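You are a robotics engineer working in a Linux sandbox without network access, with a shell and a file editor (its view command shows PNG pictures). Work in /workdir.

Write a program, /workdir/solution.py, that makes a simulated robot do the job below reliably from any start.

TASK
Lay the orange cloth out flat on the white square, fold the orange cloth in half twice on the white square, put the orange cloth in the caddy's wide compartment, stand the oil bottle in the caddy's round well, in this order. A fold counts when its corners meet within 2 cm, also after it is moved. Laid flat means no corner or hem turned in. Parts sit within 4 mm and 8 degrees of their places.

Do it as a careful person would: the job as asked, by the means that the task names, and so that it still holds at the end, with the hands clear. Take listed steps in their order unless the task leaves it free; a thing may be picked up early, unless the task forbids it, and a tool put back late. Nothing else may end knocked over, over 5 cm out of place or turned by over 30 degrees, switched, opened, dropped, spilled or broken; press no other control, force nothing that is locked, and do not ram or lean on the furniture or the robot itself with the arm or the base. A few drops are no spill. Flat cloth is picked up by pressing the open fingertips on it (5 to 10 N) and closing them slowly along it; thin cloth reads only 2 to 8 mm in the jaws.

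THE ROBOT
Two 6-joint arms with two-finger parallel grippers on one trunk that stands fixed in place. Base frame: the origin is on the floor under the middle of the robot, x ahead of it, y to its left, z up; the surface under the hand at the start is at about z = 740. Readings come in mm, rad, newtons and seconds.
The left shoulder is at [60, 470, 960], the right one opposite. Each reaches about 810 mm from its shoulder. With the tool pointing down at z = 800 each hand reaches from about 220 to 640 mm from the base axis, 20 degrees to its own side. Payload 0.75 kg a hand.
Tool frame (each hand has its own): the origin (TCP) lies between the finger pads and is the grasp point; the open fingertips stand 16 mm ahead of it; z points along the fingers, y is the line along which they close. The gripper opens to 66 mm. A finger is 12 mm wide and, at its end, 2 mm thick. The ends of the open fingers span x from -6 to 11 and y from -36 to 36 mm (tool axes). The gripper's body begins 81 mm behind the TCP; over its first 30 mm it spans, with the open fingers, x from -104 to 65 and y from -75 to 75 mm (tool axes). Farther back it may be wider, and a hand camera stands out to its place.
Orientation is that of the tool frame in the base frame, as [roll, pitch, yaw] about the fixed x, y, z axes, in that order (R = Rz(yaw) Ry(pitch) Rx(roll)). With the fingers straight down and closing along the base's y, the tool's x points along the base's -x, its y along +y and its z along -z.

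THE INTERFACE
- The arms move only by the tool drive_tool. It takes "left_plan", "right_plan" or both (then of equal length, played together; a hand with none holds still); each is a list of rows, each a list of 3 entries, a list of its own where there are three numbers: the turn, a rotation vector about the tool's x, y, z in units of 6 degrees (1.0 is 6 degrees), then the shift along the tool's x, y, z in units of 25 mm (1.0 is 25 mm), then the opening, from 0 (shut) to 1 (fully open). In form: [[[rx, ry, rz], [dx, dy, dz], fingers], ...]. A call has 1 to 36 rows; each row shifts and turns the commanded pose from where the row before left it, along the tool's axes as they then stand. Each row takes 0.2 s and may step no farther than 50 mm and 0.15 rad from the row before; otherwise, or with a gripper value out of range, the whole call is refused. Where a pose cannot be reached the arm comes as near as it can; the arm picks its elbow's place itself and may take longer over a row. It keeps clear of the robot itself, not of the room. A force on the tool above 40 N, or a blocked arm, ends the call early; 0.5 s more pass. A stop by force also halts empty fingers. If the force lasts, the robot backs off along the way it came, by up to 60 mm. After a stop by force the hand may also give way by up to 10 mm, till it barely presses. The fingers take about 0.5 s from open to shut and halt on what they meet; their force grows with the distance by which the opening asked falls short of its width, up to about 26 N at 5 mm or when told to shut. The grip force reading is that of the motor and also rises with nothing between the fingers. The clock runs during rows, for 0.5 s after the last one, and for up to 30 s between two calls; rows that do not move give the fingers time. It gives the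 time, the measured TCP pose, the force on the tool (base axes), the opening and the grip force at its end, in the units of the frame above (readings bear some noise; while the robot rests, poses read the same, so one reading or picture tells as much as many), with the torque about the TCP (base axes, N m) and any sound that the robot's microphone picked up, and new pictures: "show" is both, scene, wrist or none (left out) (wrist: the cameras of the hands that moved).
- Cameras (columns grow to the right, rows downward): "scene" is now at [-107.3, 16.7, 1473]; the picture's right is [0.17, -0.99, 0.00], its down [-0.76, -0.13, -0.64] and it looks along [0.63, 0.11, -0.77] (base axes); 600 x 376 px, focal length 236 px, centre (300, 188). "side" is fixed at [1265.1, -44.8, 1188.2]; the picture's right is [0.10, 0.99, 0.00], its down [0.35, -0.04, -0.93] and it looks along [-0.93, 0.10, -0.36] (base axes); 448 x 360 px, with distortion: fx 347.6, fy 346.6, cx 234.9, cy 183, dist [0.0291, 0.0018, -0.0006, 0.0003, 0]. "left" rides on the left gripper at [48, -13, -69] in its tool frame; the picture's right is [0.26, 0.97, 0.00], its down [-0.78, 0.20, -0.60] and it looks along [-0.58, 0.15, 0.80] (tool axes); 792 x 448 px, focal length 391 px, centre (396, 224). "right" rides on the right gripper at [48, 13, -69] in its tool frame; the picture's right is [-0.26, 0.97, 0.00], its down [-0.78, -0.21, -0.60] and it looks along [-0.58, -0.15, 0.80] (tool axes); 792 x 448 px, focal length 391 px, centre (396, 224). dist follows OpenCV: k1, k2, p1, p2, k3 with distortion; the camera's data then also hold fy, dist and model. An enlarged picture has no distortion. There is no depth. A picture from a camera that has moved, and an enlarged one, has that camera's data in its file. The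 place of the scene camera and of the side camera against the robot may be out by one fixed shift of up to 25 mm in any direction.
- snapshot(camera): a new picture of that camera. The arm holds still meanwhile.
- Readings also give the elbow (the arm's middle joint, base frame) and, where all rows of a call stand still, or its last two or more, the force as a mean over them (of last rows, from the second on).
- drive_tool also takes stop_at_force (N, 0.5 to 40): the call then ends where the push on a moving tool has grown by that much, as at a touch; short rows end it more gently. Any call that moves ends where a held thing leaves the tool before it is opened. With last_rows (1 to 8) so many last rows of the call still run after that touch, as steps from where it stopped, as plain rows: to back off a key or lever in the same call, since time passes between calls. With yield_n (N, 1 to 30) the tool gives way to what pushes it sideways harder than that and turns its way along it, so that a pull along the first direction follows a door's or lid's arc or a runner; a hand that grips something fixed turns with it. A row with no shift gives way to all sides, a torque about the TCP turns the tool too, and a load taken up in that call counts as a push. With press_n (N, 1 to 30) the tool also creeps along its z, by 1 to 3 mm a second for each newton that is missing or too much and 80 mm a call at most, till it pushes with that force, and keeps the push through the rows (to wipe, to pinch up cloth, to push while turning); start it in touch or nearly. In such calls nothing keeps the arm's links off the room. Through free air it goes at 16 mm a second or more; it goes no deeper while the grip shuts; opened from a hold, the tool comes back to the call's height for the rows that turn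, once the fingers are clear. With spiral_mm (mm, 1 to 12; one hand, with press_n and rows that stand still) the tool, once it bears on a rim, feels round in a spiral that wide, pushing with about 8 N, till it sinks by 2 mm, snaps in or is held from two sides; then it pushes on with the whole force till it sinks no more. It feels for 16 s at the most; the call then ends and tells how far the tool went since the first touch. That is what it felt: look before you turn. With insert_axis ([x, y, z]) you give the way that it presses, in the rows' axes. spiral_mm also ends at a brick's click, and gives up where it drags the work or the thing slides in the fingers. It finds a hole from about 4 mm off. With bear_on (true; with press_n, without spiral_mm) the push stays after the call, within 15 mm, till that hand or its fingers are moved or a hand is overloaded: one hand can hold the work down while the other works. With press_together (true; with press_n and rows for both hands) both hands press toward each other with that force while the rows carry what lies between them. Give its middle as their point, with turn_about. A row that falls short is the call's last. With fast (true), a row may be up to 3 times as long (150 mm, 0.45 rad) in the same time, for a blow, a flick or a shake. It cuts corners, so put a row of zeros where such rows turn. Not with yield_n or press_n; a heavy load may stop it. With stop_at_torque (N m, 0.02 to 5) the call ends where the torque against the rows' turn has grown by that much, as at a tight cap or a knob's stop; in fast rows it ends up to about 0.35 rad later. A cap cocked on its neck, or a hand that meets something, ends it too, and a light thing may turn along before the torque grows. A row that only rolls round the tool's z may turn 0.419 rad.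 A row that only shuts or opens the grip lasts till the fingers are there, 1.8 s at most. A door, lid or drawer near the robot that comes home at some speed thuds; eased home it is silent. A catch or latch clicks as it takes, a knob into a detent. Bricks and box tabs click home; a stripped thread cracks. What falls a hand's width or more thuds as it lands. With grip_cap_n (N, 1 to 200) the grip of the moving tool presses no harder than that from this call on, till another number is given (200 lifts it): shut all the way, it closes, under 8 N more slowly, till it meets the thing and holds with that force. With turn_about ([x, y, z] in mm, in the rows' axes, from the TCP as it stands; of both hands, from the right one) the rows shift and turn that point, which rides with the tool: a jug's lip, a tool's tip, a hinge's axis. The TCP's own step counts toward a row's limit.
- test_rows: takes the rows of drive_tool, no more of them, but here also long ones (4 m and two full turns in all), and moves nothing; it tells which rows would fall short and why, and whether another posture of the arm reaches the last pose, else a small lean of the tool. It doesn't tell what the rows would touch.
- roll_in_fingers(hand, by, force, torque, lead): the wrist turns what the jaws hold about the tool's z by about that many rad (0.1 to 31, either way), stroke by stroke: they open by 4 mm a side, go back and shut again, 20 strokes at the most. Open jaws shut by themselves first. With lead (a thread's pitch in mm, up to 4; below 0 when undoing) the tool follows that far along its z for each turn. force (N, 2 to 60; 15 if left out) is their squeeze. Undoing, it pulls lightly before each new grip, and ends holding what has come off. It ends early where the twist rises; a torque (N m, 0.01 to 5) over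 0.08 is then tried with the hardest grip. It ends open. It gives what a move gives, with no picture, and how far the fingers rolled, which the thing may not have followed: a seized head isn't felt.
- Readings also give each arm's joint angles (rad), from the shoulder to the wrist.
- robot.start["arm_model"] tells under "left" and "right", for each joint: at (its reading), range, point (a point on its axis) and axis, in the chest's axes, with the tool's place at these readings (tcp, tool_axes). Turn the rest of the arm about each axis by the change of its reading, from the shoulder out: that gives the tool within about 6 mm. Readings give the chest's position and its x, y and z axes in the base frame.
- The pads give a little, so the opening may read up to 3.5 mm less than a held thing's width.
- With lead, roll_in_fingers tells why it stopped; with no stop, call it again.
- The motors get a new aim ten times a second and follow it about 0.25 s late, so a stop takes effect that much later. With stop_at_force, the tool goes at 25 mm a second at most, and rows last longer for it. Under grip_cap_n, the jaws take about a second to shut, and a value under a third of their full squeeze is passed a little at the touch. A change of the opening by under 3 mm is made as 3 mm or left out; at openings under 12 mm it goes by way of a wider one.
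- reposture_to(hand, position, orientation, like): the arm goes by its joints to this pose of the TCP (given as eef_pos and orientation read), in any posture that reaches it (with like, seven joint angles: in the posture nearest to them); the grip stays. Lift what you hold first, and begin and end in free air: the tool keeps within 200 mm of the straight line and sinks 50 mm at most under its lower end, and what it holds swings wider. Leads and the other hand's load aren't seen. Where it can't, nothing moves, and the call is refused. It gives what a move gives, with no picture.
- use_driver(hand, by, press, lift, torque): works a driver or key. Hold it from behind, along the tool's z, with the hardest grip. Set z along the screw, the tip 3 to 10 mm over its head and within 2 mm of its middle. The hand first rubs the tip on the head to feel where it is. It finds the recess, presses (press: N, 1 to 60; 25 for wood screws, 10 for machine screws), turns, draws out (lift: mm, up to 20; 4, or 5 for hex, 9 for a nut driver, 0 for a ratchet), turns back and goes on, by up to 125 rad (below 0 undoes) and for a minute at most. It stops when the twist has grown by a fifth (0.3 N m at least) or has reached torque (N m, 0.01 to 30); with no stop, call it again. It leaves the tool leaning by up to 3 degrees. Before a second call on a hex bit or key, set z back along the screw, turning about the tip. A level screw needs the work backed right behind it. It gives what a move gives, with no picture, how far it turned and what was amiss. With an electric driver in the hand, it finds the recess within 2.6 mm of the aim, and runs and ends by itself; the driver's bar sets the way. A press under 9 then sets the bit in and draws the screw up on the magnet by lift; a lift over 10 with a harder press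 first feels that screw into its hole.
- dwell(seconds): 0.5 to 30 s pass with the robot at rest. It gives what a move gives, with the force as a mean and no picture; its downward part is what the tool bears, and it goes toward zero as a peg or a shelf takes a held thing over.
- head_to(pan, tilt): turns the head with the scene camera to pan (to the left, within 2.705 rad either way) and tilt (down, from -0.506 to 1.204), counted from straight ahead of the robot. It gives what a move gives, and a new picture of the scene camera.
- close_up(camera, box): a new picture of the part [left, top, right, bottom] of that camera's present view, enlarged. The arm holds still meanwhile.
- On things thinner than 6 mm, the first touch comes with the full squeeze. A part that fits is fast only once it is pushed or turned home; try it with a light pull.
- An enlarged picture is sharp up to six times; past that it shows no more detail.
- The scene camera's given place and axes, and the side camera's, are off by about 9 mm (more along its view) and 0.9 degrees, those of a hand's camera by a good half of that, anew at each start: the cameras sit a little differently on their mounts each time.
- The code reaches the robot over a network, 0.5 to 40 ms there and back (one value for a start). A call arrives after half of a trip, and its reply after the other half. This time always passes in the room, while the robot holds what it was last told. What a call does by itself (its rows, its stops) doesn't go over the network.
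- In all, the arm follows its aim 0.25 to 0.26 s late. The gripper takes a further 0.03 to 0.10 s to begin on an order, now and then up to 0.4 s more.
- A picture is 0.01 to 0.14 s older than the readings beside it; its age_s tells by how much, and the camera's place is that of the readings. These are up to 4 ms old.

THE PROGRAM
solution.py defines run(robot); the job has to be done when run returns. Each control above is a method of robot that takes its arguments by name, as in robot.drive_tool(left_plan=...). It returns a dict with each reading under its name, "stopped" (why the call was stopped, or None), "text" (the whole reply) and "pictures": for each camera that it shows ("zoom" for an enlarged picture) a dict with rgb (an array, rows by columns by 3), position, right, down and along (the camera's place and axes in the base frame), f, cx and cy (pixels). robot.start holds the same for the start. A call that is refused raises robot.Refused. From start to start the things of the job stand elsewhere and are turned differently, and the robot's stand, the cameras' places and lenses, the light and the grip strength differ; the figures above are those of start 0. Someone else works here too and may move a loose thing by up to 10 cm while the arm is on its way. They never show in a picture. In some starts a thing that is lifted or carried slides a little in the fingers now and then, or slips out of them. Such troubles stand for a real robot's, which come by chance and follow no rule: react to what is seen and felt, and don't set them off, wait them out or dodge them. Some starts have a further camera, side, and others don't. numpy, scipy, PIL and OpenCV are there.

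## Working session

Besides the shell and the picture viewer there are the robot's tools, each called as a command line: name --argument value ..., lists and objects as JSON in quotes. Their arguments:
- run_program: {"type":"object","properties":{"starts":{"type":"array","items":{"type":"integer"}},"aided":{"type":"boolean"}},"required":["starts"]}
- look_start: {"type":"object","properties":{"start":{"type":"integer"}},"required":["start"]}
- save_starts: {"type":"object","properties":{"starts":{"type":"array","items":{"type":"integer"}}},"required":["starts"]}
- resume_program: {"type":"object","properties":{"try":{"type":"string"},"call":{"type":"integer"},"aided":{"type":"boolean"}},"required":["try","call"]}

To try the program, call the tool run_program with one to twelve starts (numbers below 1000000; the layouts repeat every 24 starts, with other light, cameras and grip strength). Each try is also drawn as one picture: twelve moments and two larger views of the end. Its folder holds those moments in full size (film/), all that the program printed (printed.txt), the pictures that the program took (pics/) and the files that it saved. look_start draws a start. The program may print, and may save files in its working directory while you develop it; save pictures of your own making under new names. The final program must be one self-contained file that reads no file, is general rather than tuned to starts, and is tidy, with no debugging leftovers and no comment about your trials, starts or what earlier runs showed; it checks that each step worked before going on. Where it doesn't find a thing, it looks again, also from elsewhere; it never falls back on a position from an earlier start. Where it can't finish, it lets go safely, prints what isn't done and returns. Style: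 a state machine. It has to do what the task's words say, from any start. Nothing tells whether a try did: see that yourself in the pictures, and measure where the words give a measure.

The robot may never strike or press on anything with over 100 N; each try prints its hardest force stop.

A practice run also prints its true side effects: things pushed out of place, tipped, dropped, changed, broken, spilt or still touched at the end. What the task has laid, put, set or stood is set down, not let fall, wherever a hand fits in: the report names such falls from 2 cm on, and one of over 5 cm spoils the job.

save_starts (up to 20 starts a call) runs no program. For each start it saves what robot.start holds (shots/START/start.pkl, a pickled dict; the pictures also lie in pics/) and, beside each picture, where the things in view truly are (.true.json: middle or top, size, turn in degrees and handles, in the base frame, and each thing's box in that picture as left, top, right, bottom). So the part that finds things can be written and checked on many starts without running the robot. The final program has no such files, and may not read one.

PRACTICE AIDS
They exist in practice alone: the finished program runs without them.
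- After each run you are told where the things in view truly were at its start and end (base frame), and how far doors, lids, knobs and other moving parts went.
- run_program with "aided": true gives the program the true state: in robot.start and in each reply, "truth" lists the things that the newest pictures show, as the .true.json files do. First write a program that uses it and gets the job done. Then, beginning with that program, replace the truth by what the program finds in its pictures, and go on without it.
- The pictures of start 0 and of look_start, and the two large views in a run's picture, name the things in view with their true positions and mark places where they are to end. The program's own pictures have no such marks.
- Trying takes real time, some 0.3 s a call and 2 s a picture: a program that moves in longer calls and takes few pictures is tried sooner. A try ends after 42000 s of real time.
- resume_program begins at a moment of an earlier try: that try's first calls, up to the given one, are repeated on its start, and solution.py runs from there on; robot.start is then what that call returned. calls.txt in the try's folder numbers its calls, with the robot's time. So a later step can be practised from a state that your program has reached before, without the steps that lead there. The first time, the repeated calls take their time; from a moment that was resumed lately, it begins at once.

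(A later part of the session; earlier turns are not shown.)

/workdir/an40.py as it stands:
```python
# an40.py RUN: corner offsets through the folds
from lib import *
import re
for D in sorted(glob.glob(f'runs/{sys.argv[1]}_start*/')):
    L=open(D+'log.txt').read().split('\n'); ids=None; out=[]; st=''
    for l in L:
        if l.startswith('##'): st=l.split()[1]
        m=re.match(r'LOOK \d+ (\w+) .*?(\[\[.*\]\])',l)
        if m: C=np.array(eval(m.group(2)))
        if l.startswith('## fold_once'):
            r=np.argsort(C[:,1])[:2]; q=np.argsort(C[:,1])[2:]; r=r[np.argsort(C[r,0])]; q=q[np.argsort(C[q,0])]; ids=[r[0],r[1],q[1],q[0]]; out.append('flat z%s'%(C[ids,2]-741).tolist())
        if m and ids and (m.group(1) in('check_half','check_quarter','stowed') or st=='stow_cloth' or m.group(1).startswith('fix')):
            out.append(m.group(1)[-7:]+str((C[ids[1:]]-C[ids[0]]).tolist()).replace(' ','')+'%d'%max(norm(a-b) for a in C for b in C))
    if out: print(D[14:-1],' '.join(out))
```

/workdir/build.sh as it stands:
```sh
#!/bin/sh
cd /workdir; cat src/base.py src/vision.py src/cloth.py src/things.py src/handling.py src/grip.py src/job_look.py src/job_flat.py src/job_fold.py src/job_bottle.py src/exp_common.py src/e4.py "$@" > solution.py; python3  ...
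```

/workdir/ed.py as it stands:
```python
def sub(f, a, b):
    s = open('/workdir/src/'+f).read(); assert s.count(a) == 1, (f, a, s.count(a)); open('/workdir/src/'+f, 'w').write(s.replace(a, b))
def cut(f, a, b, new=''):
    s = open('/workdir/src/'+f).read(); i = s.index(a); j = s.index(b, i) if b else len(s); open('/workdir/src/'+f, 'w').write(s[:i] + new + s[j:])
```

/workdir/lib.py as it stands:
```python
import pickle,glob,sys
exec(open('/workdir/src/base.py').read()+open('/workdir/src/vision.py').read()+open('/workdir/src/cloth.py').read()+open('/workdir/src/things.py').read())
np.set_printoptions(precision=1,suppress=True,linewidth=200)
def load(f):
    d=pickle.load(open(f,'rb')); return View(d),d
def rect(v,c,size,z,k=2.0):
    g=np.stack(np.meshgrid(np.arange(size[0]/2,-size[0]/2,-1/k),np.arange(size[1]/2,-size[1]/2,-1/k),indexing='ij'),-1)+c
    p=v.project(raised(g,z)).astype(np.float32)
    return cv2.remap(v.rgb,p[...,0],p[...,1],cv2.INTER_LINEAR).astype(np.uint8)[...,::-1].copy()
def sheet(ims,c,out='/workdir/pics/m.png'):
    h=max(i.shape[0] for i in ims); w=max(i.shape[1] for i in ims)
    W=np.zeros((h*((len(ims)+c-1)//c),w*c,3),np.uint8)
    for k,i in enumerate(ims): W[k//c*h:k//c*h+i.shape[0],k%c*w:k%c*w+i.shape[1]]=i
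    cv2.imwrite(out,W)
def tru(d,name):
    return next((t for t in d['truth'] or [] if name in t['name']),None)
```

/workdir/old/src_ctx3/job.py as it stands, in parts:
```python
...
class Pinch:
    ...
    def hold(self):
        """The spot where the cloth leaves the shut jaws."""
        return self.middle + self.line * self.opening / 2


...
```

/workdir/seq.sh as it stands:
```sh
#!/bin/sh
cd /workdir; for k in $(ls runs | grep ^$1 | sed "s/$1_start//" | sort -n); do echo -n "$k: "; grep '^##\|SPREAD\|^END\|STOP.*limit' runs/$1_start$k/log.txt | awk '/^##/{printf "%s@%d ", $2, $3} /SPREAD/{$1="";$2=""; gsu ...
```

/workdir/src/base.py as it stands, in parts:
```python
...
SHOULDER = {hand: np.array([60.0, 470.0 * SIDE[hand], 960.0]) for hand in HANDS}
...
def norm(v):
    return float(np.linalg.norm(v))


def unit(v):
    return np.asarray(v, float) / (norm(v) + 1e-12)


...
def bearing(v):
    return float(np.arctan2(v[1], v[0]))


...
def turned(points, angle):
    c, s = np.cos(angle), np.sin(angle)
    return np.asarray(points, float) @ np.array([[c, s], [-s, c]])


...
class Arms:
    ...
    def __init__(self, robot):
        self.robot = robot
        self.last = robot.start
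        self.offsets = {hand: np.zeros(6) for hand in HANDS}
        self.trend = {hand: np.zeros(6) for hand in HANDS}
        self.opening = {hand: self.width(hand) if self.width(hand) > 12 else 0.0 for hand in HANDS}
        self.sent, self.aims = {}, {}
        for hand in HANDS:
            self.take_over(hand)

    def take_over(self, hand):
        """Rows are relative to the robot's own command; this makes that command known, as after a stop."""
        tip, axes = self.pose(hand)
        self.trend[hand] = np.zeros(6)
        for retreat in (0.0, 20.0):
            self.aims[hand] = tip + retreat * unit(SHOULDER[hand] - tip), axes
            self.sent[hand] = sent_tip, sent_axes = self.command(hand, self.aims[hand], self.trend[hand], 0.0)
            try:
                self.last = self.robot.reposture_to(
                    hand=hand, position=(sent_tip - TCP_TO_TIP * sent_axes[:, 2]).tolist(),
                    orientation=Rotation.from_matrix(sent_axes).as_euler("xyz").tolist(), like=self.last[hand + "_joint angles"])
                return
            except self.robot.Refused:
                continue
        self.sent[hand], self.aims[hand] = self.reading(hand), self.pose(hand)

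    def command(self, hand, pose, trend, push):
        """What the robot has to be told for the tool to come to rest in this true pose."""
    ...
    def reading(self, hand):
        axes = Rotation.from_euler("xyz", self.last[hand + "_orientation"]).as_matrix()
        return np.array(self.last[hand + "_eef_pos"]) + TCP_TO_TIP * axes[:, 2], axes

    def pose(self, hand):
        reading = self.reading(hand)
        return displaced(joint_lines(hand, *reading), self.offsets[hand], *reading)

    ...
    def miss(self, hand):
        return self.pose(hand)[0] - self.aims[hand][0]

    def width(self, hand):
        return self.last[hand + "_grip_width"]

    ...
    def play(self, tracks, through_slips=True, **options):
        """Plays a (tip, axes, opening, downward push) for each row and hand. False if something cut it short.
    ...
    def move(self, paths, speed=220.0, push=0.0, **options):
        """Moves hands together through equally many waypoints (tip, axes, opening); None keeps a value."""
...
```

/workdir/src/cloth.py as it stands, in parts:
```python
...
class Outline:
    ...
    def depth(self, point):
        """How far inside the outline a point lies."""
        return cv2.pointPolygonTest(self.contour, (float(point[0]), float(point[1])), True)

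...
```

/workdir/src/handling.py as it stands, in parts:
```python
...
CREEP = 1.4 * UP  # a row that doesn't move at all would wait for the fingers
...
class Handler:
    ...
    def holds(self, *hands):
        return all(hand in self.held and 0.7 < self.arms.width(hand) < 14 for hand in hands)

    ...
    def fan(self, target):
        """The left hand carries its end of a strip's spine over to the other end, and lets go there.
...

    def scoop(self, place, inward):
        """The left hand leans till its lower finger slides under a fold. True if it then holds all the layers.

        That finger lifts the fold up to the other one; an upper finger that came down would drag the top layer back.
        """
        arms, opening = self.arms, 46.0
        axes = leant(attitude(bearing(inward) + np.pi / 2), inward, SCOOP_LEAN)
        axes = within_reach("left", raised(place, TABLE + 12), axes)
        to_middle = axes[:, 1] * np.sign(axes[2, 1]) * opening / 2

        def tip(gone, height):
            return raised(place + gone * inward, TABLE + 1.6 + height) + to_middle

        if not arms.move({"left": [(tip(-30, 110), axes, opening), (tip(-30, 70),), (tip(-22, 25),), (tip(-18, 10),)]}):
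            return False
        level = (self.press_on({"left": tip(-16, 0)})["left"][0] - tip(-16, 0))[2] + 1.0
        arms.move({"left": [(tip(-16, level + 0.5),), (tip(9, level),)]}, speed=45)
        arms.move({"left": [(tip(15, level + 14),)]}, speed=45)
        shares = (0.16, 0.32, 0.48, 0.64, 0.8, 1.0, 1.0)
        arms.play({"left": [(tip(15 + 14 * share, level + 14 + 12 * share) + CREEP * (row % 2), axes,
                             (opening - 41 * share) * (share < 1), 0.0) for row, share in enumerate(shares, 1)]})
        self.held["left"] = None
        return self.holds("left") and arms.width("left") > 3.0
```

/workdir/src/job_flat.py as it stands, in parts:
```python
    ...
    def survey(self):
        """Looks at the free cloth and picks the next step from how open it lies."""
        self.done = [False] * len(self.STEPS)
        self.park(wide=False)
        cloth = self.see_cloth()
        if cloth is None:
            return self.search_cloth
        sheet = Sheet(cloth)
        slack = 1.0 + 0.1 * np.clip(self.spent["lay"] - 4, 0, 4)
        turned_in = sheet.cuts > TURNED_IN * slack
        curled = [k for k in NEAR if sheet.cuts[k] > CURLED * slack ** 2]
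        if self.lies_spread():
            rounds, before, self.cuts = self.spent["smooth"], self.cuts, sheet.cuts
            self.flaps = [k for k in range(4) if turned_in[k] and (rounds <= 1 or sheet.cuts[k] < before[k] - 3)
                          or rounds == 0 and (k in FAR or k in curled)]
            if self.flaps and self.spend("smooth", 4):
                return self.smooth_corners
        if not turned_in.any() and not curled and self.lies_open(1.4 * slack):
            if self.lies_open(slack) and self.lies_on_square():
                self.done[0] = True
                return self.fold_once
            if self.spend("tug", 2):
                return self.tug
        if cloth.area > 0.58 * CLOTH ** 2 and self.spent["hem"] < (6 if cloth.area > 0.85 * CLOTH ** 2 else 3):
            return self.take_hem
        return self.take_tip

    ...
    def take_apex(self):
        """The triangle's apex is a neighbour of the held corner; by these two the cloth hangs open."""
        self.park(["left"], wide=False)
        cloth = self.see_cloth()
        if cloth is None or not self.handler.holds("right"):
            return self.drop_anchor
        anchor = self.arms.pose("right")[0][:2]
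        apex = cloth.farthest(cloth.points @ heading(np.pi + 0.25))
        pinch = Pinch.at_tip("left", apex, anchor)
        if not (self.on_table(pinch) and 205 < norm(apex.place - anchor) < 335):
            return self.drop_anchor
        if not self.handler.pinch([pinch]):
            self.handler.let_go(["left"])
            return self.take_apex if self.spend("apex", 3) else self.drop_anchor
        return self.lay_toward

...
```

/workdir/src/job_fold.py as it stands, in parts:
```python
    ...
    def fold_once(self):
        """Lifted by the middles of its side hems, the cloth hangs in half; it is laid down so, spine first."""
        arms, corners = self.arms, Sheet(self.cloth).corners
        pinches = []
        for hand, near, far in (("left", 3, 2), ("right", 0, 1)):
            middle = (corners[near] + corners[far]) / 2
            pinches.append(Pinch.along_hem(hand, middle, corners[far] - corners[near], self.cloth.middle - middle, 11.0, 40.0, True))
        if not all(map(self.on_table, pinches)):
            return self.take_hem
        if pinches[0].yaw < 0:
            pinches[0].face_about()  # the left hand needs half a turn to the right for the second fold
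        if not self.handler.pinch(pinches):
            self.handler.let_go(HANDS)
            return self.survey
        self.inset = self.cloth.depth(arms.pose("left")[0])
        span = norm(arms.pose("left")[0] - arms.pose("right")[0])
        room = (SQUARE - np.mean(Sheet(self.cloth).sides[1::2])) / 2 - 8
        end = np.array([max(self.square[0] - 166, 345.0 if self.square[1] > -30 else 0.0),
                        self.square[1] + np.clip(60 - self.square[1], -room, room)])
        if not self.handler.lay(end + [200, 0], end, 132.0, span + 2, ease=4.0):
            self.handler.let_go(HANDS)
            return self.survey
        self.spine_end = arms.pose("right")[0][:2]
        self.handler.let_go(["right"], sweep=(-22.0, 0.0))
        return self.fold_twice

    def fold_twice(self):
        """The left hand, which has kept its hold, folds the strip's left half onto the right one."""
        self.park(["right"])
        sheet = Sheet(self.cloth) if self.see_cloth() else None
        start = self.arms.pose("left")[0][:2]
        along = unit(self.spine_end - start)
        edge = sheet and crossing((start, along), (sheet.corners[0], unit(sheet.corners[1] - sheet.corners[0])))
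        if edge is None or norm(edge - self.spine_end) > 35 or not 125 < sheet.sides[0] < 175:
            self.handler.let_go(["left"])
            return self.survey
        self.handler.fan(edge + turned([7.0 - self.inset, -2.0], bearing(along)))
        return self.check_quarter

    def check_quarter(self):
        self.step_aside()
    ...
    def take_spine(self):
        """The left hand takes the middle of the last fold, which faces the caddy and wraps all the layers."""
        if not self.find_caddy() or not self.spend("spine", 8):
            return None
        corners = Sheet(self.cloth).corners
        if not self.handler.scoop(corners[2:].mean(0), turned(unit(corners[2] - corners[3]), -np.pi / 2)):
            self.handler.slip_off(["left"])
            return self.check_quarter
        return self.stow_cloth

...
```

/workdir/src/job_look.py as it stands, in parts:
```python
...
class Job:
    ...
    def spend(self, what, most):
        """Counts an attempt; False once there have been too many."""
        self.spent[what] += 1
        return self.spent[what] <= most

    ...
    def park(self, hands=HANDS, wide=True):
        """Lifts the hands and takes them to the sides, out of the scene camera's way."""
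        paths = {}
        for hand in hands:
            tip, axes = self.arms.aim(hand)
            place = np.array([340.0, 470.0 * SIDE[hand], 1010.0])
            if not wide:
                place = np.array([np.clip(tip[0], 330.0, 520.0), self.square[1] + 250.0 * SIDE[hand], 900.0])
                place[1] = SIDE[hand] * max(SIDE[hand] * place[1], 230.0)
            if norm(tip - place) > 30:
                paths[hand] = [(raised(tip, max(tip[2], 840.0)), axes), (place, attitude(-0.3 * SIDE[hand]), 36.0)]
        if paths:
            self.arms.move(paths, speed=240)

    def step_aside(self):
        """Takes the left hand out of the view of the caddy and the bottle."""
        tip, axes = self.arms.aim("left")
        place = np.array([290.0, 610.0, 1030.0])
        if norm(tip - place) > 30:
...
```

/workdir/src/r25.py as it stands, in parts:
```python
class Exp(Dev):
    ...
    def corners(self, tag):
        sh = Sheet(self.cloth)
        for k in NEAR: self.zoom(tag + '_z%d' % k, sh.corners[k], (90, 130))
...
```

resume_program --try "050_start34" --call 161 --aided true

```text
start 34: the program ran to its end; ended at 299 s after 39 calls; force stops 0; side effects: none; picture: runs/055_start34/film.png
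truly, at the start (base frame, mm): orange cloth middle [535.0, -362.0, 762.0], its own corners [[576.0, -358.0, 741.0], [517.0, -273.0, 741.0], [608.0, -326.0, 783.0], [471.0, -487.0, 741.0]], 22% lying open; white square top [600.0, 10.0, 740.0], turned -90.0 degrees; caddy's wide compartment top [575.0, 340.0, 746.0], turned -90.0 degrees; brown oil bottle middle [597.0, 520.0, 797.0], turned -93.0 degrees
truly, at the end (base frame, mm): orange cloth middle [575.0, 338.0, 750.0], its own corners [[639.0, 258.0, 747.0], [642.0, 262.0, 756.0], [644.0, 264.0, 747.0], [645.0, 262.0, 748.0]], 27% lying open; white square top [600.0, 10.0, 740.0], turned -90.0 degrees; caddy's wide compartment top [575.0, 340.0, 746.0], turned -90.0 degrees; brown oil bottle middle [597.0, 520.0, 797.0], turned -93.0 degrees
{'over': -6.0, 'stow': 1, 'need': 1.8, 'scoops': ((46, 9, 14, 1, 2), (46, 9, 10, 1, 2), (36, 9, 0, 0, 0))}
strip   Tr [-1, -1, 6] Tl [1, 312, 8] Bl [-2, 316, 0] | Tl-Bl [3, -4, 8] max 317 base [ 567. -122.  741.] w 2.6 tip [434. 175. 749.] z [ 0.  -0.2 -1. ]
held    Tr [-1, -2, 1] Tl [-8, -5, 1] Bl [-2, 7, 7] | Tl-Bl [-6, -12, -6] max 14 base [ 567. -123.  741.] w 2.6 tip [ 432. -101.  754.] z [ 0.7 -0.2 -0.7]
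free    Tr [-2, -2, 1] Tl [-8, -5, 1] Bl [-2, 8, 7] | Tl-Bl [-6, -13, -6] max 15 base [ 567. -123.  741.] w 30.1 tip [ 289.  609. 1026.] z [-0.  0. -1.]
scoop 46 9 14 1 2
shut    Tr [-2, -3, 1] Tl [-8, -5, 1] Bl [-2, 7, 7] | Tl-Bl [-6, -12, -6] max 14 base [ 567. -123.  741.] w 0.0 tip [499. -10. 783.] z [ 0.  -0.7 -0.7]
free    Tr [-2, -3, 1] Tl [-8, -5, 1] Bl [-2, 7, 7] | Tl-Bl [-6, -12, -6] max 14 base [ 567. -123.  741.] w 29.9 tip [ 289.  608. 1026.] z [-0. -0. -1.]
scoop 46 9 10 1 2
shut    Tr [-1, -2, 1] Tl [-8, -5, 1] Bl [-2, 8, 7] | Tl-Bl [-6, -13, -6] max 15 base [ 567. -124.  741.] w 3.1 tip [499. -11. 782.] z [ 0.  -0.7 -0.7]
stowed  Tr [1, -2, 1] Tl [-5, -6, 0] Bl [-2, -2, 9] | Tl-Bl [-3, -4, -9] max 10 base [645. 265. 747.] w 36.3 tip [ 290.  609. 1030.] z [ 0.  0. -1.]
```

```bash
cd /workdir && cat > /tmp/e10.py <<'EOF'
import sys; sys.path.insert(0,'/workdir')
from ed import *
sub('base.py', '''        self.sent, self.aims = {}, {}
''', '''        self.sent, self.aims, self.unsure = {}, {}, set()
''')
sub('base.py', '''like=self.last[hand + "_joint angles"])
                return
''', '''like=self.last[hand + "_joint angles"])
                self.unsure.discard(hand)
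                return
''')
sub('base.py', '''        self.sent[hand], self.aims[hand] = self.reading(hand), self.pose(hand)
''', '''        self.sent[hand], self.aims[hand] = self.reading(hand), self.pose(hand)
        self.unsure.add(hand)
''')
sub('job_look.py', '''        if paths:
            self.arms.move(paths, speed=240)

    def step_aside''', '''        if paths:
            self.arms.move(paths, speed=240)
        for hand in hands:
            if hand in self.arms.unsure or norm(self.arms.miss(hand)) > 14:
                self.arms.take_over(hand)

    def step_aside''')
sub('job_fold.py', '''        self.inset = self.cloth.depth(arms.pose("left")[0])
''', '''        self.inset = self.cloth.depth(arms.pose("left")[0]) + 40.0 * abs(pinches[0].tilt)  # a slanted pleat swings the flap farther
''')
sub('job_fold.py', 'np.clip(60 - self.square[1], -room, room)', 'np.clip(60 - self.square[1], 8 - room, room)')
sub('job_fold.py', '''        self.handler.fan(edge + turned([7.0 - self.inset, -2.0], bearing(along)))
''', '''        stretch = max(norm(edge - SHOULDER["left"][:2]) - 707, 0.0)  # so does the lean that a long reach forces on the hand
        self.handler.fan(edge + turned([7.0 - self.inset - stretch / 4, -2.0], bearing(along)))
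''')
sub('job_fold.py', '''        if not self.handler.scoop(corners[2:].mean(0), turned(unit(corners[2] - corners[3]), -np.pi / 2)):
''', '''        rise = max(14.0 - 2 * self.spent["spine"], 0.0)
        if not self.handler.scoop(corners[2:].mean(0), turned(unit(corners[2] - corners[3]), -np.pi / 2), rise):
''')
sub('job_fold.py', '''        self.done[0]''' if False else '''        return self.check_quarter

    def check_quarter''', '''        self.spent["spine"] = 0
        return self.check_quarter

    def check_quarter''')
sub('handling.py', 'def scoop(self, place, inward):', 'def scoop(self, place, inward, rise):')
sub('handling.py', '''        That finger lifts the fold up to the other one; an upper finger that came down would drag the top layer back.
''', '''        That finger lifts the fold by rise, and on to the other one; an upper finger that came down would drag the top
        layer back. The smaller the rise, the surer is the hold.
''')
sub('handling.py', 'arms, opening = self.arms, 46.0', 'arms, opening = self.arms, min(36.0 + 1.25 * rise, 46.0)')
sub('handling.py', '''        arms.move({"left": [(tip(15, level + 14),)]}, speed=45)
        shares = (0.16, 0.32, 0.48, 0.64, 0.8, 1.0, 1.0)
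        arms.play({"left": [(tip(15 + 14 * share, level + 14 + 12 * share) + CREEP * (row % 2), axes,
                             (opening - 41 * share) * (share < 1), 0.0) for row, share in enumerate(shares, 1)]})
        self.held["left"] = None
        return self.holds("left") and arms.width("left") > 3.0''', '''        gone, level = 9 + 0.4 * rise, level + rise
        arms.move({"left": [(tip(gone, level),)]}, speed=45)
        travels = (opening - 5) * np.array([0.16, 0.32, 0.48, 0.64, 0.8, 1.0, 1.0])
        arms.play({"left": [(tip(gone + 0.34 * travel, level + 0.3 * travel) + CREEP * (row % 2), axes,
                             (opening - travel) * (row < 6), 0.0) for row, travel in enumerate(travels, 1)]})
        self.held["left"] = None
        return self.holds("left") and arms.width("left") > 2.0''')
sub('handling.py', 'True if it then holds all the layers.', 'True if it then holds the fold.')
sub('job_flat.py', '''            return self.take_apex if self.spend("apex", 3) else self.drop_anchor
        return self.lay_toward''', '''            return self.take_apex if self.spend("apex", 3) else self.drop_anchor
        return self.lay_away''')
EOF
python3 /tmp/e10.py && ./build.sh src/r28.py && for s in 1 2; do timeout 500 python3 sur/mock.py $s flat 2>&1 | tail -3; done; timeout 500 python3 sur/mock.py 3 2>&1 | tail -3
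```

```text
done 1 404.6999999999886 173
done 2 406.7999999999885 172
done 3 406.59999999998837 164
```

run_program --starts '[24,25,26,27,28,32,33,34,36,37,45,47]' --aided true

```text
start 24: the program ran to its end; ended at 298 s after 186 calls; force stops 0; side effects: none; picture: runs/056_start24/film.png
truly, at the start (base frame, mm): orange cloth middle [434.0, -340.0, 761.0], its own corners [[487.0, -353.0, 741.0], [456.0, -250.0, 741.0], [454.0, -362.0, 773.0], [384.0, -446.0, 742.0]], 22% lying open; white square top [450.0, 60.0, 740.0], turned -90.0 degrees; caddy's wide compartment top [425.0, 390.0, 746.0], turned -90.0 degrees; brown oil bottle middle [402.0, 564.0, 797.0], turned -81.0 degrees; wooden care caddy middle [450.0, 390.0, 760.0], turned -90.0 degrees
truly, at the end (base frame, mm): orange cloth middle [421.0, 398.0, 750.0], its own corners [[478.0, 315.0, 747.0], [468.0, 325.0, 766.0], [499.0, 328.0, 747.0], [500.0, 330.0, 753.0]], 27% lying open; white square top [450.0, 60.0, 740.0], turned -90.0 degrees; caddy's wide compartment top [425.0, 390.0, 746.0], turned -90.0 degrees; brown oil bottle middle [553.0, 389.0, 803.0], turned -106.0 degrees; wooden care caddy middle [450.0, 390.0, 760.0], turned -90.0 degrees

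start 25: the program ran to its end; ended at 310 s after 200 calls; force stops 0; side effects: none; picture: runs/056_start25/film.png
truly, at the start (base frame, mm): orange cloth middle [444.0, -402.0, 762.0], its own corners [[485.0, -389.0, 741.0], [419.0, -309.0, 741.0], [492.0, -358.0, 742.0], [392.0, -520.0, 743.0]], 21% lying open; white square top [500.0, 10.0, 740.0], turned -90.0 degrees; caddy's wide compartment top [475.0, 340.0, 746.0], turned -90.0 degrees; brown oil bottle middle [453.0, 483.0, 797.0], turned -90.0 degrees; wooden care caddy middle [500.0, 340.0, 760.0], turned -90.0 degrees
truly, at the end (base frame, mm): orange cloth middle [471.0, 357.0, 751.0], its own corners [[542.0, 283.0, 747.0], [545.0, 295.0, 749.0], [529.0, 269.0, 747.0], [543.0, 303.0, 768.0]], 27% lying open; white square top [500.0, 10.0, 740.0], turned -90.0 degrees; caddy's wide compartment top [475.0, 340.0, 746.0], turned -90.0 degrees; brown oil bottle middle [601.0, 340.0, 803.0], turned -105.0 degrees

start 26: the program ran to its end; ended at 415 s after 252 calls; force stops 0; side effects: none; picture: runs/056_start26/film.png
truly, at the start (base frame, mm): orange cloth middle [557.0, -337.0, 762.0], its own corners [[597.0, -345.0, 741.0], [550.0, -238.0, 741.0], [620.0, -320.0, 768.0], [531.0, -443.0, 741.0]], 19% lying open; white square top [550.0, 60.0, 740.0], turned -90.0 degrees; caddy's wide compartment top [525.0, 390.0, 746.0], turned -90.0 degrees; brown oil bottle middle [515.0, 556.0, 797.0], turned -88.0 degrees
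truly, at the end (base frame, mm): orange cloth middle [523.0, 395.0, 750.0], its own corners [[589.0, 366.0, 768.0], [582.0, 316.0, 752.0], [596.0, 318.0, 752.0], [593.0, 322.0, 750.0]], 26% lying open; white square top [550.0, 60.0, 740.0], turned -90.0 degrees; caddy's wide compartment top [525.0, 390.0, 746.0], turned -90.0 degrees; brown oil bottle middle [652.0, 391.0, 803.0], turned -106.0 degrees

start 27: the program ran to its end; ended at 237 s after 151 calls; force stops 0; side effects: none; picture: runs/056_start27/film.png
truly, at the start (base frame, mm): orange cloth middle [542.0, -361.0, 761.0], its own corners [[589.0, -368.0, 741.0], [554.0, -260.0, 742.0], [608.0, -356.0, 768.0], [467.0, -448.0, 741.0]], 19% lying open; white square top [500.0, 10.0, 740.0], turned -90.0 degrees; caddy's wide compartment top [475.0, 340.0, 746.0], turned -90.0 degrees; brown oil bottle middle [486.0, 499.0, 797.0], turned -95.0 degrees
truly, at the end (base frame, mm): orange cloth middle [469.0, 347.0, 750.0], its own corners [[543.0, 277.0, 748.0], [550.0, 283.0, 749.0], [550.0, 284.0, 747.0], [546.0, 287.0, 750.0]], 26% lying open; white square top [500.0, 10.0, 740.0], turned -90.0 degrees; caddy's wide compartment top [475.0, 340.0, 746.0], turned -90.0 degrees; brown oil bottle middle [603.0, 340.0, 803.0], turned -112.0 degrees

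start 28: the program ran to its end; ended at 297 s after 189 calls; force stops 0; side effects: none; picture: runs/056_start28/film.png
truly, at the start (base frame, mm): orange cloth middle [479.0, -332.0, 763.0], its own corners [[532.0, -323.0, 741.0], [464.0, -260.0, 741.0], [529.0, -320.0, 780.0], [444.0, -459.0, 741.0]], 20% lying open; white square top [450.0, 10.0, 740.0], turned -90.0 degrees; caddy's wide compartment top [425.0, 340.0, 746.0], turned -90.0 degrees; brown oil bottle middle [432.0, 479.0, 797.0], turned -87.0 degrees; wooden care caddy middle [450.0, 340.0, 760.0], turned -90.0 degrees
truly, at the end (base frame, mm): orange cloth middle [415.0, 348.0, 750.0], its own corners [[485.0, 281.0, 766.0], [482.0, 277.0, 747.0], [488.0, 272.0, 749.0], [477.0, 285.0, 750.0]], 26% lying open; white square top [450.0, 10.0, 740.0], turned -90.0 degrees; caddy's wide compartment top [425.0, 340.0, 746.0], turned -90.0 degrees; brown oil bottle middle [552.0, 340.0, 803.0], turned -103.0 degrees; wooden care caddy middle [450.0, 340.0, 760.0], turned -90.0 degrees

start 32: the program ran to its end; ended at 400 s after 253 calls; force stops 0; side effects: ck cloth is still touched; picture: runs/056_start32/film.png
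truly, at the start (base frame, mm): orange cloth middle [425.0, -413.0, 761.0], its own corners [[472.0, -408.0, 741.0], [423.0, -323.0, 741.0], [482.0, -367.0, 764.0], [349.0, -492.0, 742.0]], 20% lying open; white square top [400.0, 10.0, 740.0], turned -90.0 degrees; caddy's wide compartment top [375.0, 340.0, 746.0], turned -90.0 degrees; brown oil bottle middle [348.0, 506.0, 797.0], turned -120.0 degrees; wooden care caddy middle [400.0, 340.0, 760.0], turned -90.0 degrees
truly, at the end (base frame, mm): orange cloth middle [447.0, -1.0, 742.0], its own corners [[307.0, -163.0, 746.0], [583.0, -130.0, 754.0], [562.0, 133.0, 740.0], [314.0, 127.0, 763.0]], 96% lying open; white square top [400.0, 10.0, 740.0], turned -90.0 degrees; caddy's wide compartment top [375.0, 340.0, 746.0], turned -90.0 degrees; brown oil bottle middle [348.0, 506.0, 797.0], turned -120.0 degrees; wooden care caddy middle [400.0, 340.0, 760.0], turned -90.0 degrees

start 33: the program ran to its end; ended at 373 s after 238 calls; force stops 0; side effects: none; picture: runs/056_start33/film.png
truly, at the start (base frame, mm): orange cloth middle [476.0, -310.0, 761.0], its own corners [[512.0, -328.0, 741.0], [482.0, -206.0, 742.0], [535.0, -262.0, 770.0], [392.0, -409.0, 741.0]], 21% lying open; white square top [550.0, 60.0, 740.0], turned -90.0 degrees; caddy's wide compartment top [525.0, 390.0, 746.0], turned -90.0 degrees; brown oil bottle middle [563.0, 564.0, 797.0], turned -68.0 degrees; wooden care caddy middle [550.0, 390.0, 760.0], turned -90.0 degrees
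truly, at the end (base frame, mm): orange cloth middle [517.0, 394.0, 750.0], its own corners [[580.0, 325.0, 771.0], [574.0, 321.0, 771.0], [583.0, 334.0, 758.0], [582.0, 318.0, 747.0]], 26% lying open; white square top [550.0, 60.0, 740.0], turned -90.0 degrees; caddy's wide compartment top [525.0, 390.0, 746.0], turned -90.0 degrees; brown oil bottle middle [653.0, 391.0, 803.0], turned -86.0 degrees

start 34: the program ran to its end; ended at 429 s after 273 calls; force stops 0; side effects: none; picture: runs/056_start34/film.png
truly, at the start (base frame, mm): orange cloth middle [535.0, -362.0, 762.0], its own corners [[576.0, -358.0, 741.0], [517.0, -273.0, 741.0], [608.0, -326.0, 783.0], [471.0, -487.0, 741.0]], 22% lying open; white square top [600.0, 10.0, 740.0], turned -90.0 degrees; caddy's wide compartment top [575.0, 340.0, 746.0], turned -90.0 degrees; brown oil bottle middle [597.0, 520.0, 797.0], turned -93.0 degrees
truly, at the end (base frame, mm): orange cloth middle [578.0, 347.0, 750.0], its own corners [[650.0, 271.0, 751.0], [636.0, 286.0, 749.0], [645.0, 274.0, 763.0], [633.0, 285.0, 752.0]], 26% lying open; white square top [600.0, 10.0, 740.0], turned -90.0 degrees; caddy's wide compartment top [576.0, 340.0, 746.0], turned -90.0 degrees; brown oil bottle middle [702.0, 340.0, 803.0], turned -111.0 degrees

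start 36: the program ran to its end; ended at 271 s after 176 calls; force stops 0; side effects: none; picture: runs/056_start36/film.png
truly, at the start (base frame, mm): orange cloth middle [587.0, -316.0, 760.0], its own corners [[631.0, -327.0, 741.0], [594.0, -217.0, 741.0], [642.0, -306.0, 763.0], [489.0, -402.0, 741.0]], 22% lying open; white square top [600.0, 10.0, 740.0], turned -90.0 degrees; caddy's wide compartment top [575.0, 340.0, 746.0], turned -90.0 degrees; brown oil bottle middle [567.0, 528.0, 797.0], turned -84.0 degrees
truly, at the end (base frame, mm): orange cloth middle [568.0, 341.0, 750.0], its own corners [[635.0, 262.0, 747.0], [638.0, 260.0, 749.0], [628.0, 254.0, 752.0], [636.0, 277.0, 751.0]], 27% lying open; white square top [600.0, 10.0, 740.0], turned -90.0 degrees; caddy's wide compartment top [575.0, 340.0, 746.0], turned -90.0 degrees; brown oil bottle middle [703.0, 339.0, 803.0], turned -102.0 degrees

start 37: the program ran to its end; ended at 439 s after 273 calls; force stops 0; side effects: none; picture: runs/056_start37/film.png
truly, at the start (base frame, mm): orange cloth middle [493.0, -355.0, 760.0], its own corners [[526.0, -351.0, 741.0], [468.0, -251.0, 741.0], [531.0, -281.0, 757.0], [457.0, -427.0, 773.0]], 24% lying open; white square top [550.0, 10.0, 740.0], turned -90.0 degrees; caddy's wide compartment top [525.0, 340.0, 746.0], turned -90.0 degrees; brown oil bottle middle [532.0, 502.0, 797.0], turned -74.0 degrees
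truly, at the end (base frame, mm): orange cloth middle [522.0, 345.0, 751.0], its own corners [[583.0, 276.0, 763.0], [594.0, 279.0, 765.0], [601.0, 270.0, 747.0], [593.0, 297.0, 757.0]], 26% lying open; white square top [550.0, 10.0, 740.0], turned -90.0 degrees; caddy's wide compartment top [526.0, 339.0, 746.0], turned -90.0 degrees; brown oil bottle middle [653.0, 340.0, 803.0], turned -91.0 degrees

start 45: the program ran to its end; ended at 334 s after 225 calls; force stops 0; side effects: none; picture: runs/056_start45/film.png
truly, at the start (base frame, mm): orange cloth middle [429.0, -349.0, 761.0], its own corners [[471.0, -359.0, 741.0], [425.0, -254.0, 741.0], [488.0, -318.0, 756.0], [384.0, -457.0, 743.0]], 19% lying open; white square top [400.0, 10.0, 740.0], turned -90.0 degrees; caddy's wide compartment top [375.0, 340.0, 746.0], turned -90.0 degrees; brown oil bottle middle [368.0, 504.0, 797.0], turned -94.0 degrees; wooden care caddy middle [400.0, 340.0, 760.0], turned -90.0 degrees
truly, at the end (base frame, mm): orange cloth middle [366.0, 350.0, 750.0], its own corners [[440.0, 281.0, 754.0], [441.0, 281.0, 757.0], [445.0, 281.0, 758.0], [439.0, 286.0, 752.0]], 26% lying open; white square top [400.0, 10.0, 740.0], turned -90.0 degrees; caddy's wide compartment top [375.0, 340.0, 746.0], turned -90.0 degrees; brown oil bottle middle [502.0, 339.0, 803.0], turned -118.0 degrees; wooden care caddy middle [400.0, 340.0, 760.0], turned -90.0 degrees

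start 47: the program ran to its end; ended at 317 s after 205 calls; force stops 0; side effects: none; picture: runs/056_start47/film.png
truly, at the start (base frame, mm): orange cloth middle [555.0, -325.0, 757.0], its own corners [[602.0, -328.0, 741.0], [532.0, -244.0, 741.0], [492.0, -267.0, 744.0], [532.0, -482.0, 741.0]], 27% lying open; white square top [600.0, 10.0, 740.0], turned -90.0 degrees; caddy's wide compartment top [575.0, 340.0, 746.0], turned -90.0 degrees; brown oil bottle middle [587.0, 497.0, 797.0], turned -94.0 degrees
truly, at the end (base frame, mm): orange cloth middle [577.0, 342.0, 750.0], its own corners [[650.0, 271.0, 757.0], [644.0, 266.0, 751.0], [648.0, 269.0, 752.0], [649.0, 270.0, 750.0]], 27% lying open; white square top [600.0, 10.0, 740.0], turned -90.0 degrees; caddy's wide compartment top [576.0, 340.0, 746.0], turned -90.0 degrees; brown oil bottle middle [703.0, 339.0, 803.0], turned -112.0 degrees
```

```bash
cd /workdir && ./seq.sh 056 | sed 's/bottle@.*//' | cut -c1-600; python3 an40.py 056; mkdir -p old/v10 && cp src/*.py old/v10/
```

```text
24: tip@20 t drop_anchor@38 tip@40 t tip@78 tip@93 t apex@128 AWAY hem@154 AWAY hem@178 AWAY smooth@200 fold_once@209 fold_twice@227 [8,34,289,295,307,313] quarter@239 [7,26,54,60,79,84] spine@243 stow_cloth@253 stowed@261 [6,23,24,27,34,36] [6,23,24,27,34,36] 
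25: tip@19 t drop_anchor@41 tip@44 t apex@77 AWAY tip@94 t apex@129 AWAY smooth@152 smooth@170 hem@179 AWAY smooth@203 fold_once@221 fold_twice@238 [11,23,302,313,314,325] quarter@250 [10,15,17,21,28,29] spine@254 stow_cloth@264 stowed@272 [12,19,20,29,31,42] [12,19,20,29,31,42] 
26: tip@19 t apex@52 AWAY hem@76 AWAY hem@99 AWAY smooth@122 hem@139 AWAY tip@162 t drop_anchor@180 tip@182 t drop_anchor@200 tip@202 t apex@235 AWAY hem@260 AWAY smooth@282 hem@300 AWAY smooth@321 fold_once@330 fold_twice@345 [6,14,310,313,314,317] quarter@357 [3,11,11,12,12,12] spine@361 stow_cloth@371 stowed@379 [4,13,14,46,50,52] [4,13,14,46,50,52] 
27: tip@20 t apex@55 AWAY hem@79 TOW smooth@103 hem@121 AWAY smooth@140 fold_once@149 fold_twice@166 [2,20,284,286,286,289] quarter@178 [2,10,10,10,11,18] spine@183 stow_cloth@193 stowed@200 [2,5,5,8,9,10] [2,5,5,8,9,10] 
28: tip@19 t drop_anchor@36 tip@38 t apex@71 AWAY hem@94 AWAY smooth@117 smooth@135 hem@148 AWAY smooth@168 hem@177 AWAY smooth@194 fold_once@211 fold_twice@228 [9,22,283,286,295,298] quarter@240 [8,14,19,21,23,24] spine@245 stow_cloth@254 stowed@262 [8,9,17,18,19,19] [8,9,17,18,19,19] 
32: tip@19 t drop_anchor@38 tip@40 t drop_anchor@57 tip@59 t apex@92 AWAY tip@115 t drop_anchor@133 tip@135 t drop_anchor@154 tip@156 t apex@189 AWAY smooth@212 smooth@230 hem@251 TOW smooth@270 smooth@288 hem@296 AWAY smooth@315 smooth@332 hem@345 TOW smooth@359 smooth@377 hem@390 END
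33: tip@18 tip@33 t tip@68 t drop_anchor@90 tip@92 t apex@125 AWAY hem@142 tip@142 t apex@177 AWAY smooth@201 hem@220 AWAY smooth@246 hem@255 AWAY smooth@276 fold_once@285 fold_twice@302 [3,24,290,292,307,309] quarter@314 [6,12,16,19,24,24] spine@318 stow_cloth@328 stowed@336 [7,16,19,20,25,25] [7,16,19,20,25,25] 
34: tip@18 t drop_anchor@36 tip@38 t apex@72 AWAY hem@98 AWAY smooth@120 hem@139 AWAY smooth@159 smooth@177 hem@186 AWAY smooth@207 smooth@216 hem@216 AWAY smooth@238 smooth@255 hem@265 TOW smooth@284 hem@302 AWAY smooth@323 tug@332 fold_once@341 fold_twice@358 [17,23,300,306,307,313] quarter@370 [4,13,19,20,20,24] spine@375 stow_cloth@385 stowed@392 [3,13,19,20,21,22] [3,13,19,20,21,22] 
36: tip@18 t apex@52 AWAY smooth@76 hem@93 AWAY smooth@112 tug@130 hem@140 AWAY smooth@161 tug@170 fold_once@180 fold_twice@198 [5,6,314,316,316,318] quarter@210 [5,11,15,22,22,30] spine@214 stow_cloth@224 stowed@232 [4,11,12,15,17,24] [4,11,12,15,17,24] 
37: tip@18 t drop_anchor@36 tip@38 t apex@72 AWAY tip@103 t drop_anchor@121 tip@123 t drop_anchor@140 tip@142 t drop_anchor@159 tip@161 t apex@195 AWAY smooth@221 smooth@238 hem@248 TOW hem@268 AWAY smooth@289 smooth@307 hem@320 AWAY smooth@342 fold_once@351 fold_twice@367 [11,24,277,284,291,298] quarter@379 [11,13,15,20,22,23] spine@384 stow_cloth@393 stowed@401 [10,19,21,24,24,29] [10,19,21,24,24,29] 
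45: tip@19 t drop_anchor@41 tip@43 t apex@77 AWAY smooth@100 smooth@109 smooth@117 hem@125 AWAY smooth@149 tug@168 hem@178 AWAY smooth@197 hem@206 AWAY smooth@229 tug@238 fold_once@247 fold_twice@263 [7,9,287,289,293,295] quarter@275 [4,4,4,7,7,7] spine@280 stow_cloth@290 stowed@297 [3,4,5,6,7,9] [3,4,5,6,7,9] 
47: tip@18 tip@32 t apex@65 AWAY smooth@92 hem@101 AWAY smooth@122 hem@131 AWAY smooth@151 hem@159 AWAY smooth@179 hem@189 AWAY smooth@209 tug@218 fold_once@228 fold_twice@245 [3,9,311,312,315,316] quarter@258 [2,5,6,6,7,7] spine@262 stow_cloth@272 stowed@280 [2,4,5,5,7,9] [2,4,5,5,7,9] 
24 flat z[1, 1, 5, 1] ck_half[[4,6,4],[4,313,2],[-25,294,0]]313 quarter[[2,6,4],[-15,55,20],[-34,74,22]]84 hang[[3,5,4],[-15,54,20],[-34,74,22]]84 stowed[[1,2,6],[-21,-13,0],[-31,-3,19]]36
25 flat z[7, 0, 5, 6] ck_half[[2,11,4],[-18,325,14],[-3,313,0]]325 quarter[[1,10,2],[-15,-15,0],[-5,6,16]]29 hang[[0,10,2],[-15,-16,0],[-6,8,18]]31 stowed[[3,12,2],[-14,-14,0],[1,20,21]]42
26 flat z[0, 0, 12, 3] ck_half[[4,-4,3],[-2,310,7],[-1,313,-7]]317 quarter[[1,-3,2],[-11,-2,2],[-4,0,12]]12 hang[[2,-3,3],[-11,-2,3],[-4,-1,12]]13 stowed[[2,-4,2],[-12,-6,2],[-4,43,18]]52
27 flat z[0, 0, 9, 0] ck_half[[0,2,2],[-7,288,24],[-20,286,8]]289 quarter[[1,0,2],[-7,-8,0],[-2,10,3]]18 hang[[0,1,2],[-8,-7,0],[-2,11,3]]19 stowed[[0,-1,2],[-6,-7,1],[-3,3,3]]10
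28 flat z[0, 2, 17, 1] ck_half[[8,-3,5],[2,283,17],[-2,295,-2]]298 quarter[[7,-4,3],[-1,14,3],[2,7,23]]24 hang[[7,-4,3],[0,15,3],[2,7,23]]24 stowed[[6,-5,2],[-5,8,3],[3,4,19]]19
33 flat z[6, 3, 4, 0] ck_half[[2,17,17],[1,307,6],[-2,309,6]]309 quarter[[1,15,13],[-8,5,23],[-3,9,23]]24 hang[[1,15,13],[-8,6,23],[-3,10,23]]25 stowed[[1,16,11],[-8,3,24],[-2,7,24]]25
34 flat z[0, 0, 12, 3] ck_half[[21,-7,8],[20,300,5],[21,306,-11]]313 quarter[[14,-15,4],[-3,2,2],[7,-11,15]]24 hang[[14,-15,4],[-3,2,2],[6,-11,16]]24 stowed[[15,-15,2],[-2,-1,3],[10,-12,14]]22
36 flat z[1, 1, 1, 0] ck_half[[6,2,2],[1,318,9],[-3,316,6]]318 quarter[[5,1,2],[-7,-8,5],[-2,22,4]]30 hang[[5,1,2],[-8,-8,5],[-2,22,4]]30 stowed[[3,-2,2],[-7,-8,5],[1,15,4]]24
37 flat z[8, 17, 1, 0] ck_half[[-7,14,19],[-10,298,11],[-18,291,15]]298 quarter[[-5,7,13],[-13,-1,16],[-4,20,10]]23 hang[[-6,7,14],[-13,0,16],[-5,21,10]]23 stowed[[-8,9,18],[-18,6,16],[-8,27,10]]29
45 flat z[4, 12, 9, 0] ck_half[[-1,-2,9],[8,287,0],[6,293,-4]]295 quarter[[-3,-7,0],[0,-4,2],[4,-6,3]]7 hang[[-3,-7,1],[0,-4,2],[4,-6,3]]7 stowed[[1,-5,2],[2,-5,5],[6,-5,6]]9
47 flat z[0, 3, 8, 0] ck_half[[3,1,2],[4,312,5],[5,316,-3]]316 quarter[[0,0,2],[-6,2,2],[0,3,7]]7 hang[[0,-1,2],[-6,1,2],[0,2,6]]7 stowed[[-1,-1,2],[-4,-4,1],[1,1,7]]9
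```

```bash
cd /workdir && cat zs.sh; for d in runs/056_start*; do echo $d $(grep -B3 '## fold_once' $d/log.txt | grep sheet | tail -1 | cut -c1-200); done; ls runs/056_start24 | head -60
```

```text
#!/bin/sh
cd /workdir; python3 - "$@" <<'P'
from lib import *
import os
ims=[]; W=int(os.environ.get('W',450))
for r in sys.argv[1:]:
  for f in sorted(glob.glob(f'runs/{r}*/a*{os.environ.get("P","_z")}*.jpg')):
    i=cv2.imread(f); q=min(W/i.shape[1],.66*W/i.shape[0]); i=cv2.resize(i,None,fx=q,fy=q,interpolation=cv2.INTER_AREA); cv2.putText(i,f[5:8]+f[14:].replace('/',' ')[:-4],(2,12),0,.45,(255,0,0),1); ims.append(i)
sheet(ims,min(len(ims),1800//W))
P
runs/056_start24 sheet sides [292.1 302.5 287.8 308.3] fill 0.994 gaps [ 1.4 0.5 4.5 -4.4] cuts [1.6 4. 1.3 1.6] wav [0.7 2.2 5.1 3.2] yaw -0.00 mid [ 34.3 -30.2]
runs/056_start25 sheet sides [292.5 305. 286.3 311.4] fill 0.995 gaps [1.3 3.4 0.3 0.7] cuts [3.9 4.1 1.5 1.7] wav [0.9 2.7 1.7 2.2] yaw -0.11 mid [-5.8 4.2]
runs/056_start26 sheet sides [283.5 304.9 292.3 316.3] fill 0.997 gaps [ 1.6 -3.3 -5.3 3.3] cuts [2.5 1.1 0.5 3.6] wav [1.4 1.7 1.7 2.4] yaw 0.00 mid [-28.5 -12.8]
runs/056_start27 sheet sides [316.9 287.6 312.3 293.4] fill 0.999 gaps [-0.3 7.2 -1.5 0.8] cuts [1.5 3.7 1. 1.3] wav [1.1 3.1 1.2 2. ] yaw 0.00 mid [-21.4 -5.1]
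runs/056_start28 sheet sides [307.2 287.4 306.4 289.4] fill 0.996 gaps [ 0.4 -2. -3.8 6.4] cuts [ 2. -0. 3.2 2.9] wav [2.6 2.7 1. 0.9] yaw -0.02 mid [12. 4.6]
runs/056_start32
runs/056_start33 sheet sides [292.9 305.1 291.1 308.3] fill 1.002 gaps [2. 4.9 0.4 1.4] cuts [3.8 2.4 3.9 0.7] wav [0.9 1.7 0.8 3. ] yaw 0.01 mid [-15.6 -27.9]
runs/056_start34 sheet sides [287.6 315.5 289.4 312.2] fill 0.998 gaps [-0.7 0.1 -5.5 -1.5] cuts [ 1.9 2.6 -0.6 2.3] wav [1.3 3.6 1. 3.2] yaw 0.00 mid [-22. -9.1]
runs/056_start36 sheet sides [292. 313.3 292.1 312.8] fill 0.998 gaps [-0.9 -1.1 0.1 -0.3] cuts [1.3 0.3 1.6 1. ] wav [1.1 2.5 0.5 1.8] yaw 0.01 mid [-19.7 -8.3]
runs/056_start37 sheet sides [311.8 289.1 310. 292.4] fill 0.994 gaps [1.4 1.1 7.6 2.7] cuts [2. 5. 4.1 2.9] wav [1.6 4.4 0.9 2.8] yaw 0.01 mid [ 5.9 -21.5]
runs/056_start45 sheet sides [318. 289.7 314.8 298.2] fill 1.000 gaps [ 7. 1.8 -6.5 1.2] cuts [3.5 2.6 1.3 1.3] wav [0.7 2.8 1.2 0.7] yaw -0.01 mid [ 23.6 -10.9]
runs/056_start47 sheet sides [291.1 311.1 290.6 310.8] fill 1.000 gaps [-0.8 -2.5 -5. -0.5] cuts [ 1. 2.9 -0.5 1.4] wav [0.5 1.1 1.1 1. ] yaw -0.00 mid [-24.7 -16.6]
a01_survey.jpg
a02_take_tip.jpg
a03_hang.jpg
a04_take_tail.jpg
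a05_take_tip.jpg
a06_hang.jpg
a07_take_tail.jpg
a08_survey.jpg
a09_take_tip.jpg
a10_take_tip.jpg
a11_hang.jpg
a12_take_tail.jpg
a13_hang.jpg
a14_take_apex.jpg
a15_hang.jpg
a16_survey.jpg
a17_hang.jpg
a18_survey.jpg
a19_hang.jpg
a20_survey.jpg
a21_survey.jpg
a22_hang.jpg
a23_check_half.jpg
a24_check_quarter.jpg
a25_quarter_z.jpg
a26_caddy_take_spine.jpg
a27_hang.jpg
a28_check_stowed.jpg
a29_caddy_check_stowed.jpg
a30_stowed.jpg
a31_caddy_take_bottle.jpg
a32_grip.jpg
a33_caddy_carry_bottle.jpg
a34_grip.jpg
a35_grip.jpg
calls.txt
film
film.png
log.txt
pics
printed.txt
solution.py
v01_survey.pkl
v02_take_tip.pkl
v03_hang.pkl
v04_take_tail.pkl
v05_take_tip.pkl
v06_hang.pkl
v07_take_tail.pkl
v08_survey.pkl
v09_take_tip.pkl
v10_take_tip.pkl
v11_hang.pkl
v12_take_tail.pkl
v13_hang.pkl
v14_take_apex.pkl
v15_hang.pkl
v16_survey.pkl
v17_hang.pkl
v18_survey.pkl
```

```bash
cd /workdir && cat lib.py | head -60; cat > an52.py <<'EOF'
# an52.py RUN STARTS : flat / strip / quarter pictures without overlays
from lib import *
import sys,os
ims=[]; W=int(os.environ.get('W',600))
for s in sys.argv[2:]:
    D=f'runs/{sys.argv[1]}_start{s}'; fs=sorted(glob.glob(D+'/v*.pkl'),key=lambda f:int(os.path.basename(f)[1:].split('_')[0]))
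    h=[i for i,f in enumerate(fs) if 'check_half' in f][-1]
    flat=[f for f in fs[:h] if 'survey' in f][-1]; q=[f for f in fs[h:] if 'quarter_z' in f][0]
    for f in (flat,fs[h],q):
        i=np.ascontiguousarray(pickle.load(open(f,'rb'))['rgb'][...,::-1]); k=min(W/i.shape[1],.66*W/i.shape[0]); i=cv2.resize(i,None,fx=k,fy=k,interpolation=cv2.INTER_AREA)
        cv2.putText(i,s+' '+os.path.basename(f)[:-4],(2,12),0,.45,(255,0,0),1); ims.append(i)
sheet(ims,3)
EOF
python3 an52.py 056 24 25 33 34
```

```text
import pickle,glob,sys
exec(open('/workdir/src/base.py').read()+open('/workdir/src/vision.py').read()+open('/workdir/src/cloth.py').read()+open('/workdir/src/things.py').read())
np.set_printoptions(precision=1,suppress=True,linewidth=200)
def load(f):
    d=pickle.load(open(f,'rb')); return View(d),d
def rect(v,c,size,z,k=2.0):
    g=np.stack(np.meshgrid(np.arange(size[0]/2,-size[0]/2,-1/k),np.arange(size[1]/2,-size[1]/2,-1/k),indexing='ij'),-1)+c
    p=v.project(raised(g,z)).astype(np.float32)
    return cv2.remap(v.rgb,p[...,0],p[...,1],cv2.INTER_LINEAR).astype(np.uint8)[...,::-1].copy()
def sheet(ims,c,out='/workdir/pics/m.png'):
    h=max(i.shape[0] for i in ims); w=max(i.shape[1] for i in ims)
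    W=np.zeros((h*((len(ims)+c-1)//c),w*c,3),np.uint8)
    for k,i in enumerate(ims): W[k//c*h:k//c*h+i.shape[0],k%c*w:k%c*w+i.shape[1]]=i
    cv2.imwrite(out,W)
def tru(d,name):
    return next((t for t in d['truth'] or [] if name in t['name']),None)
```

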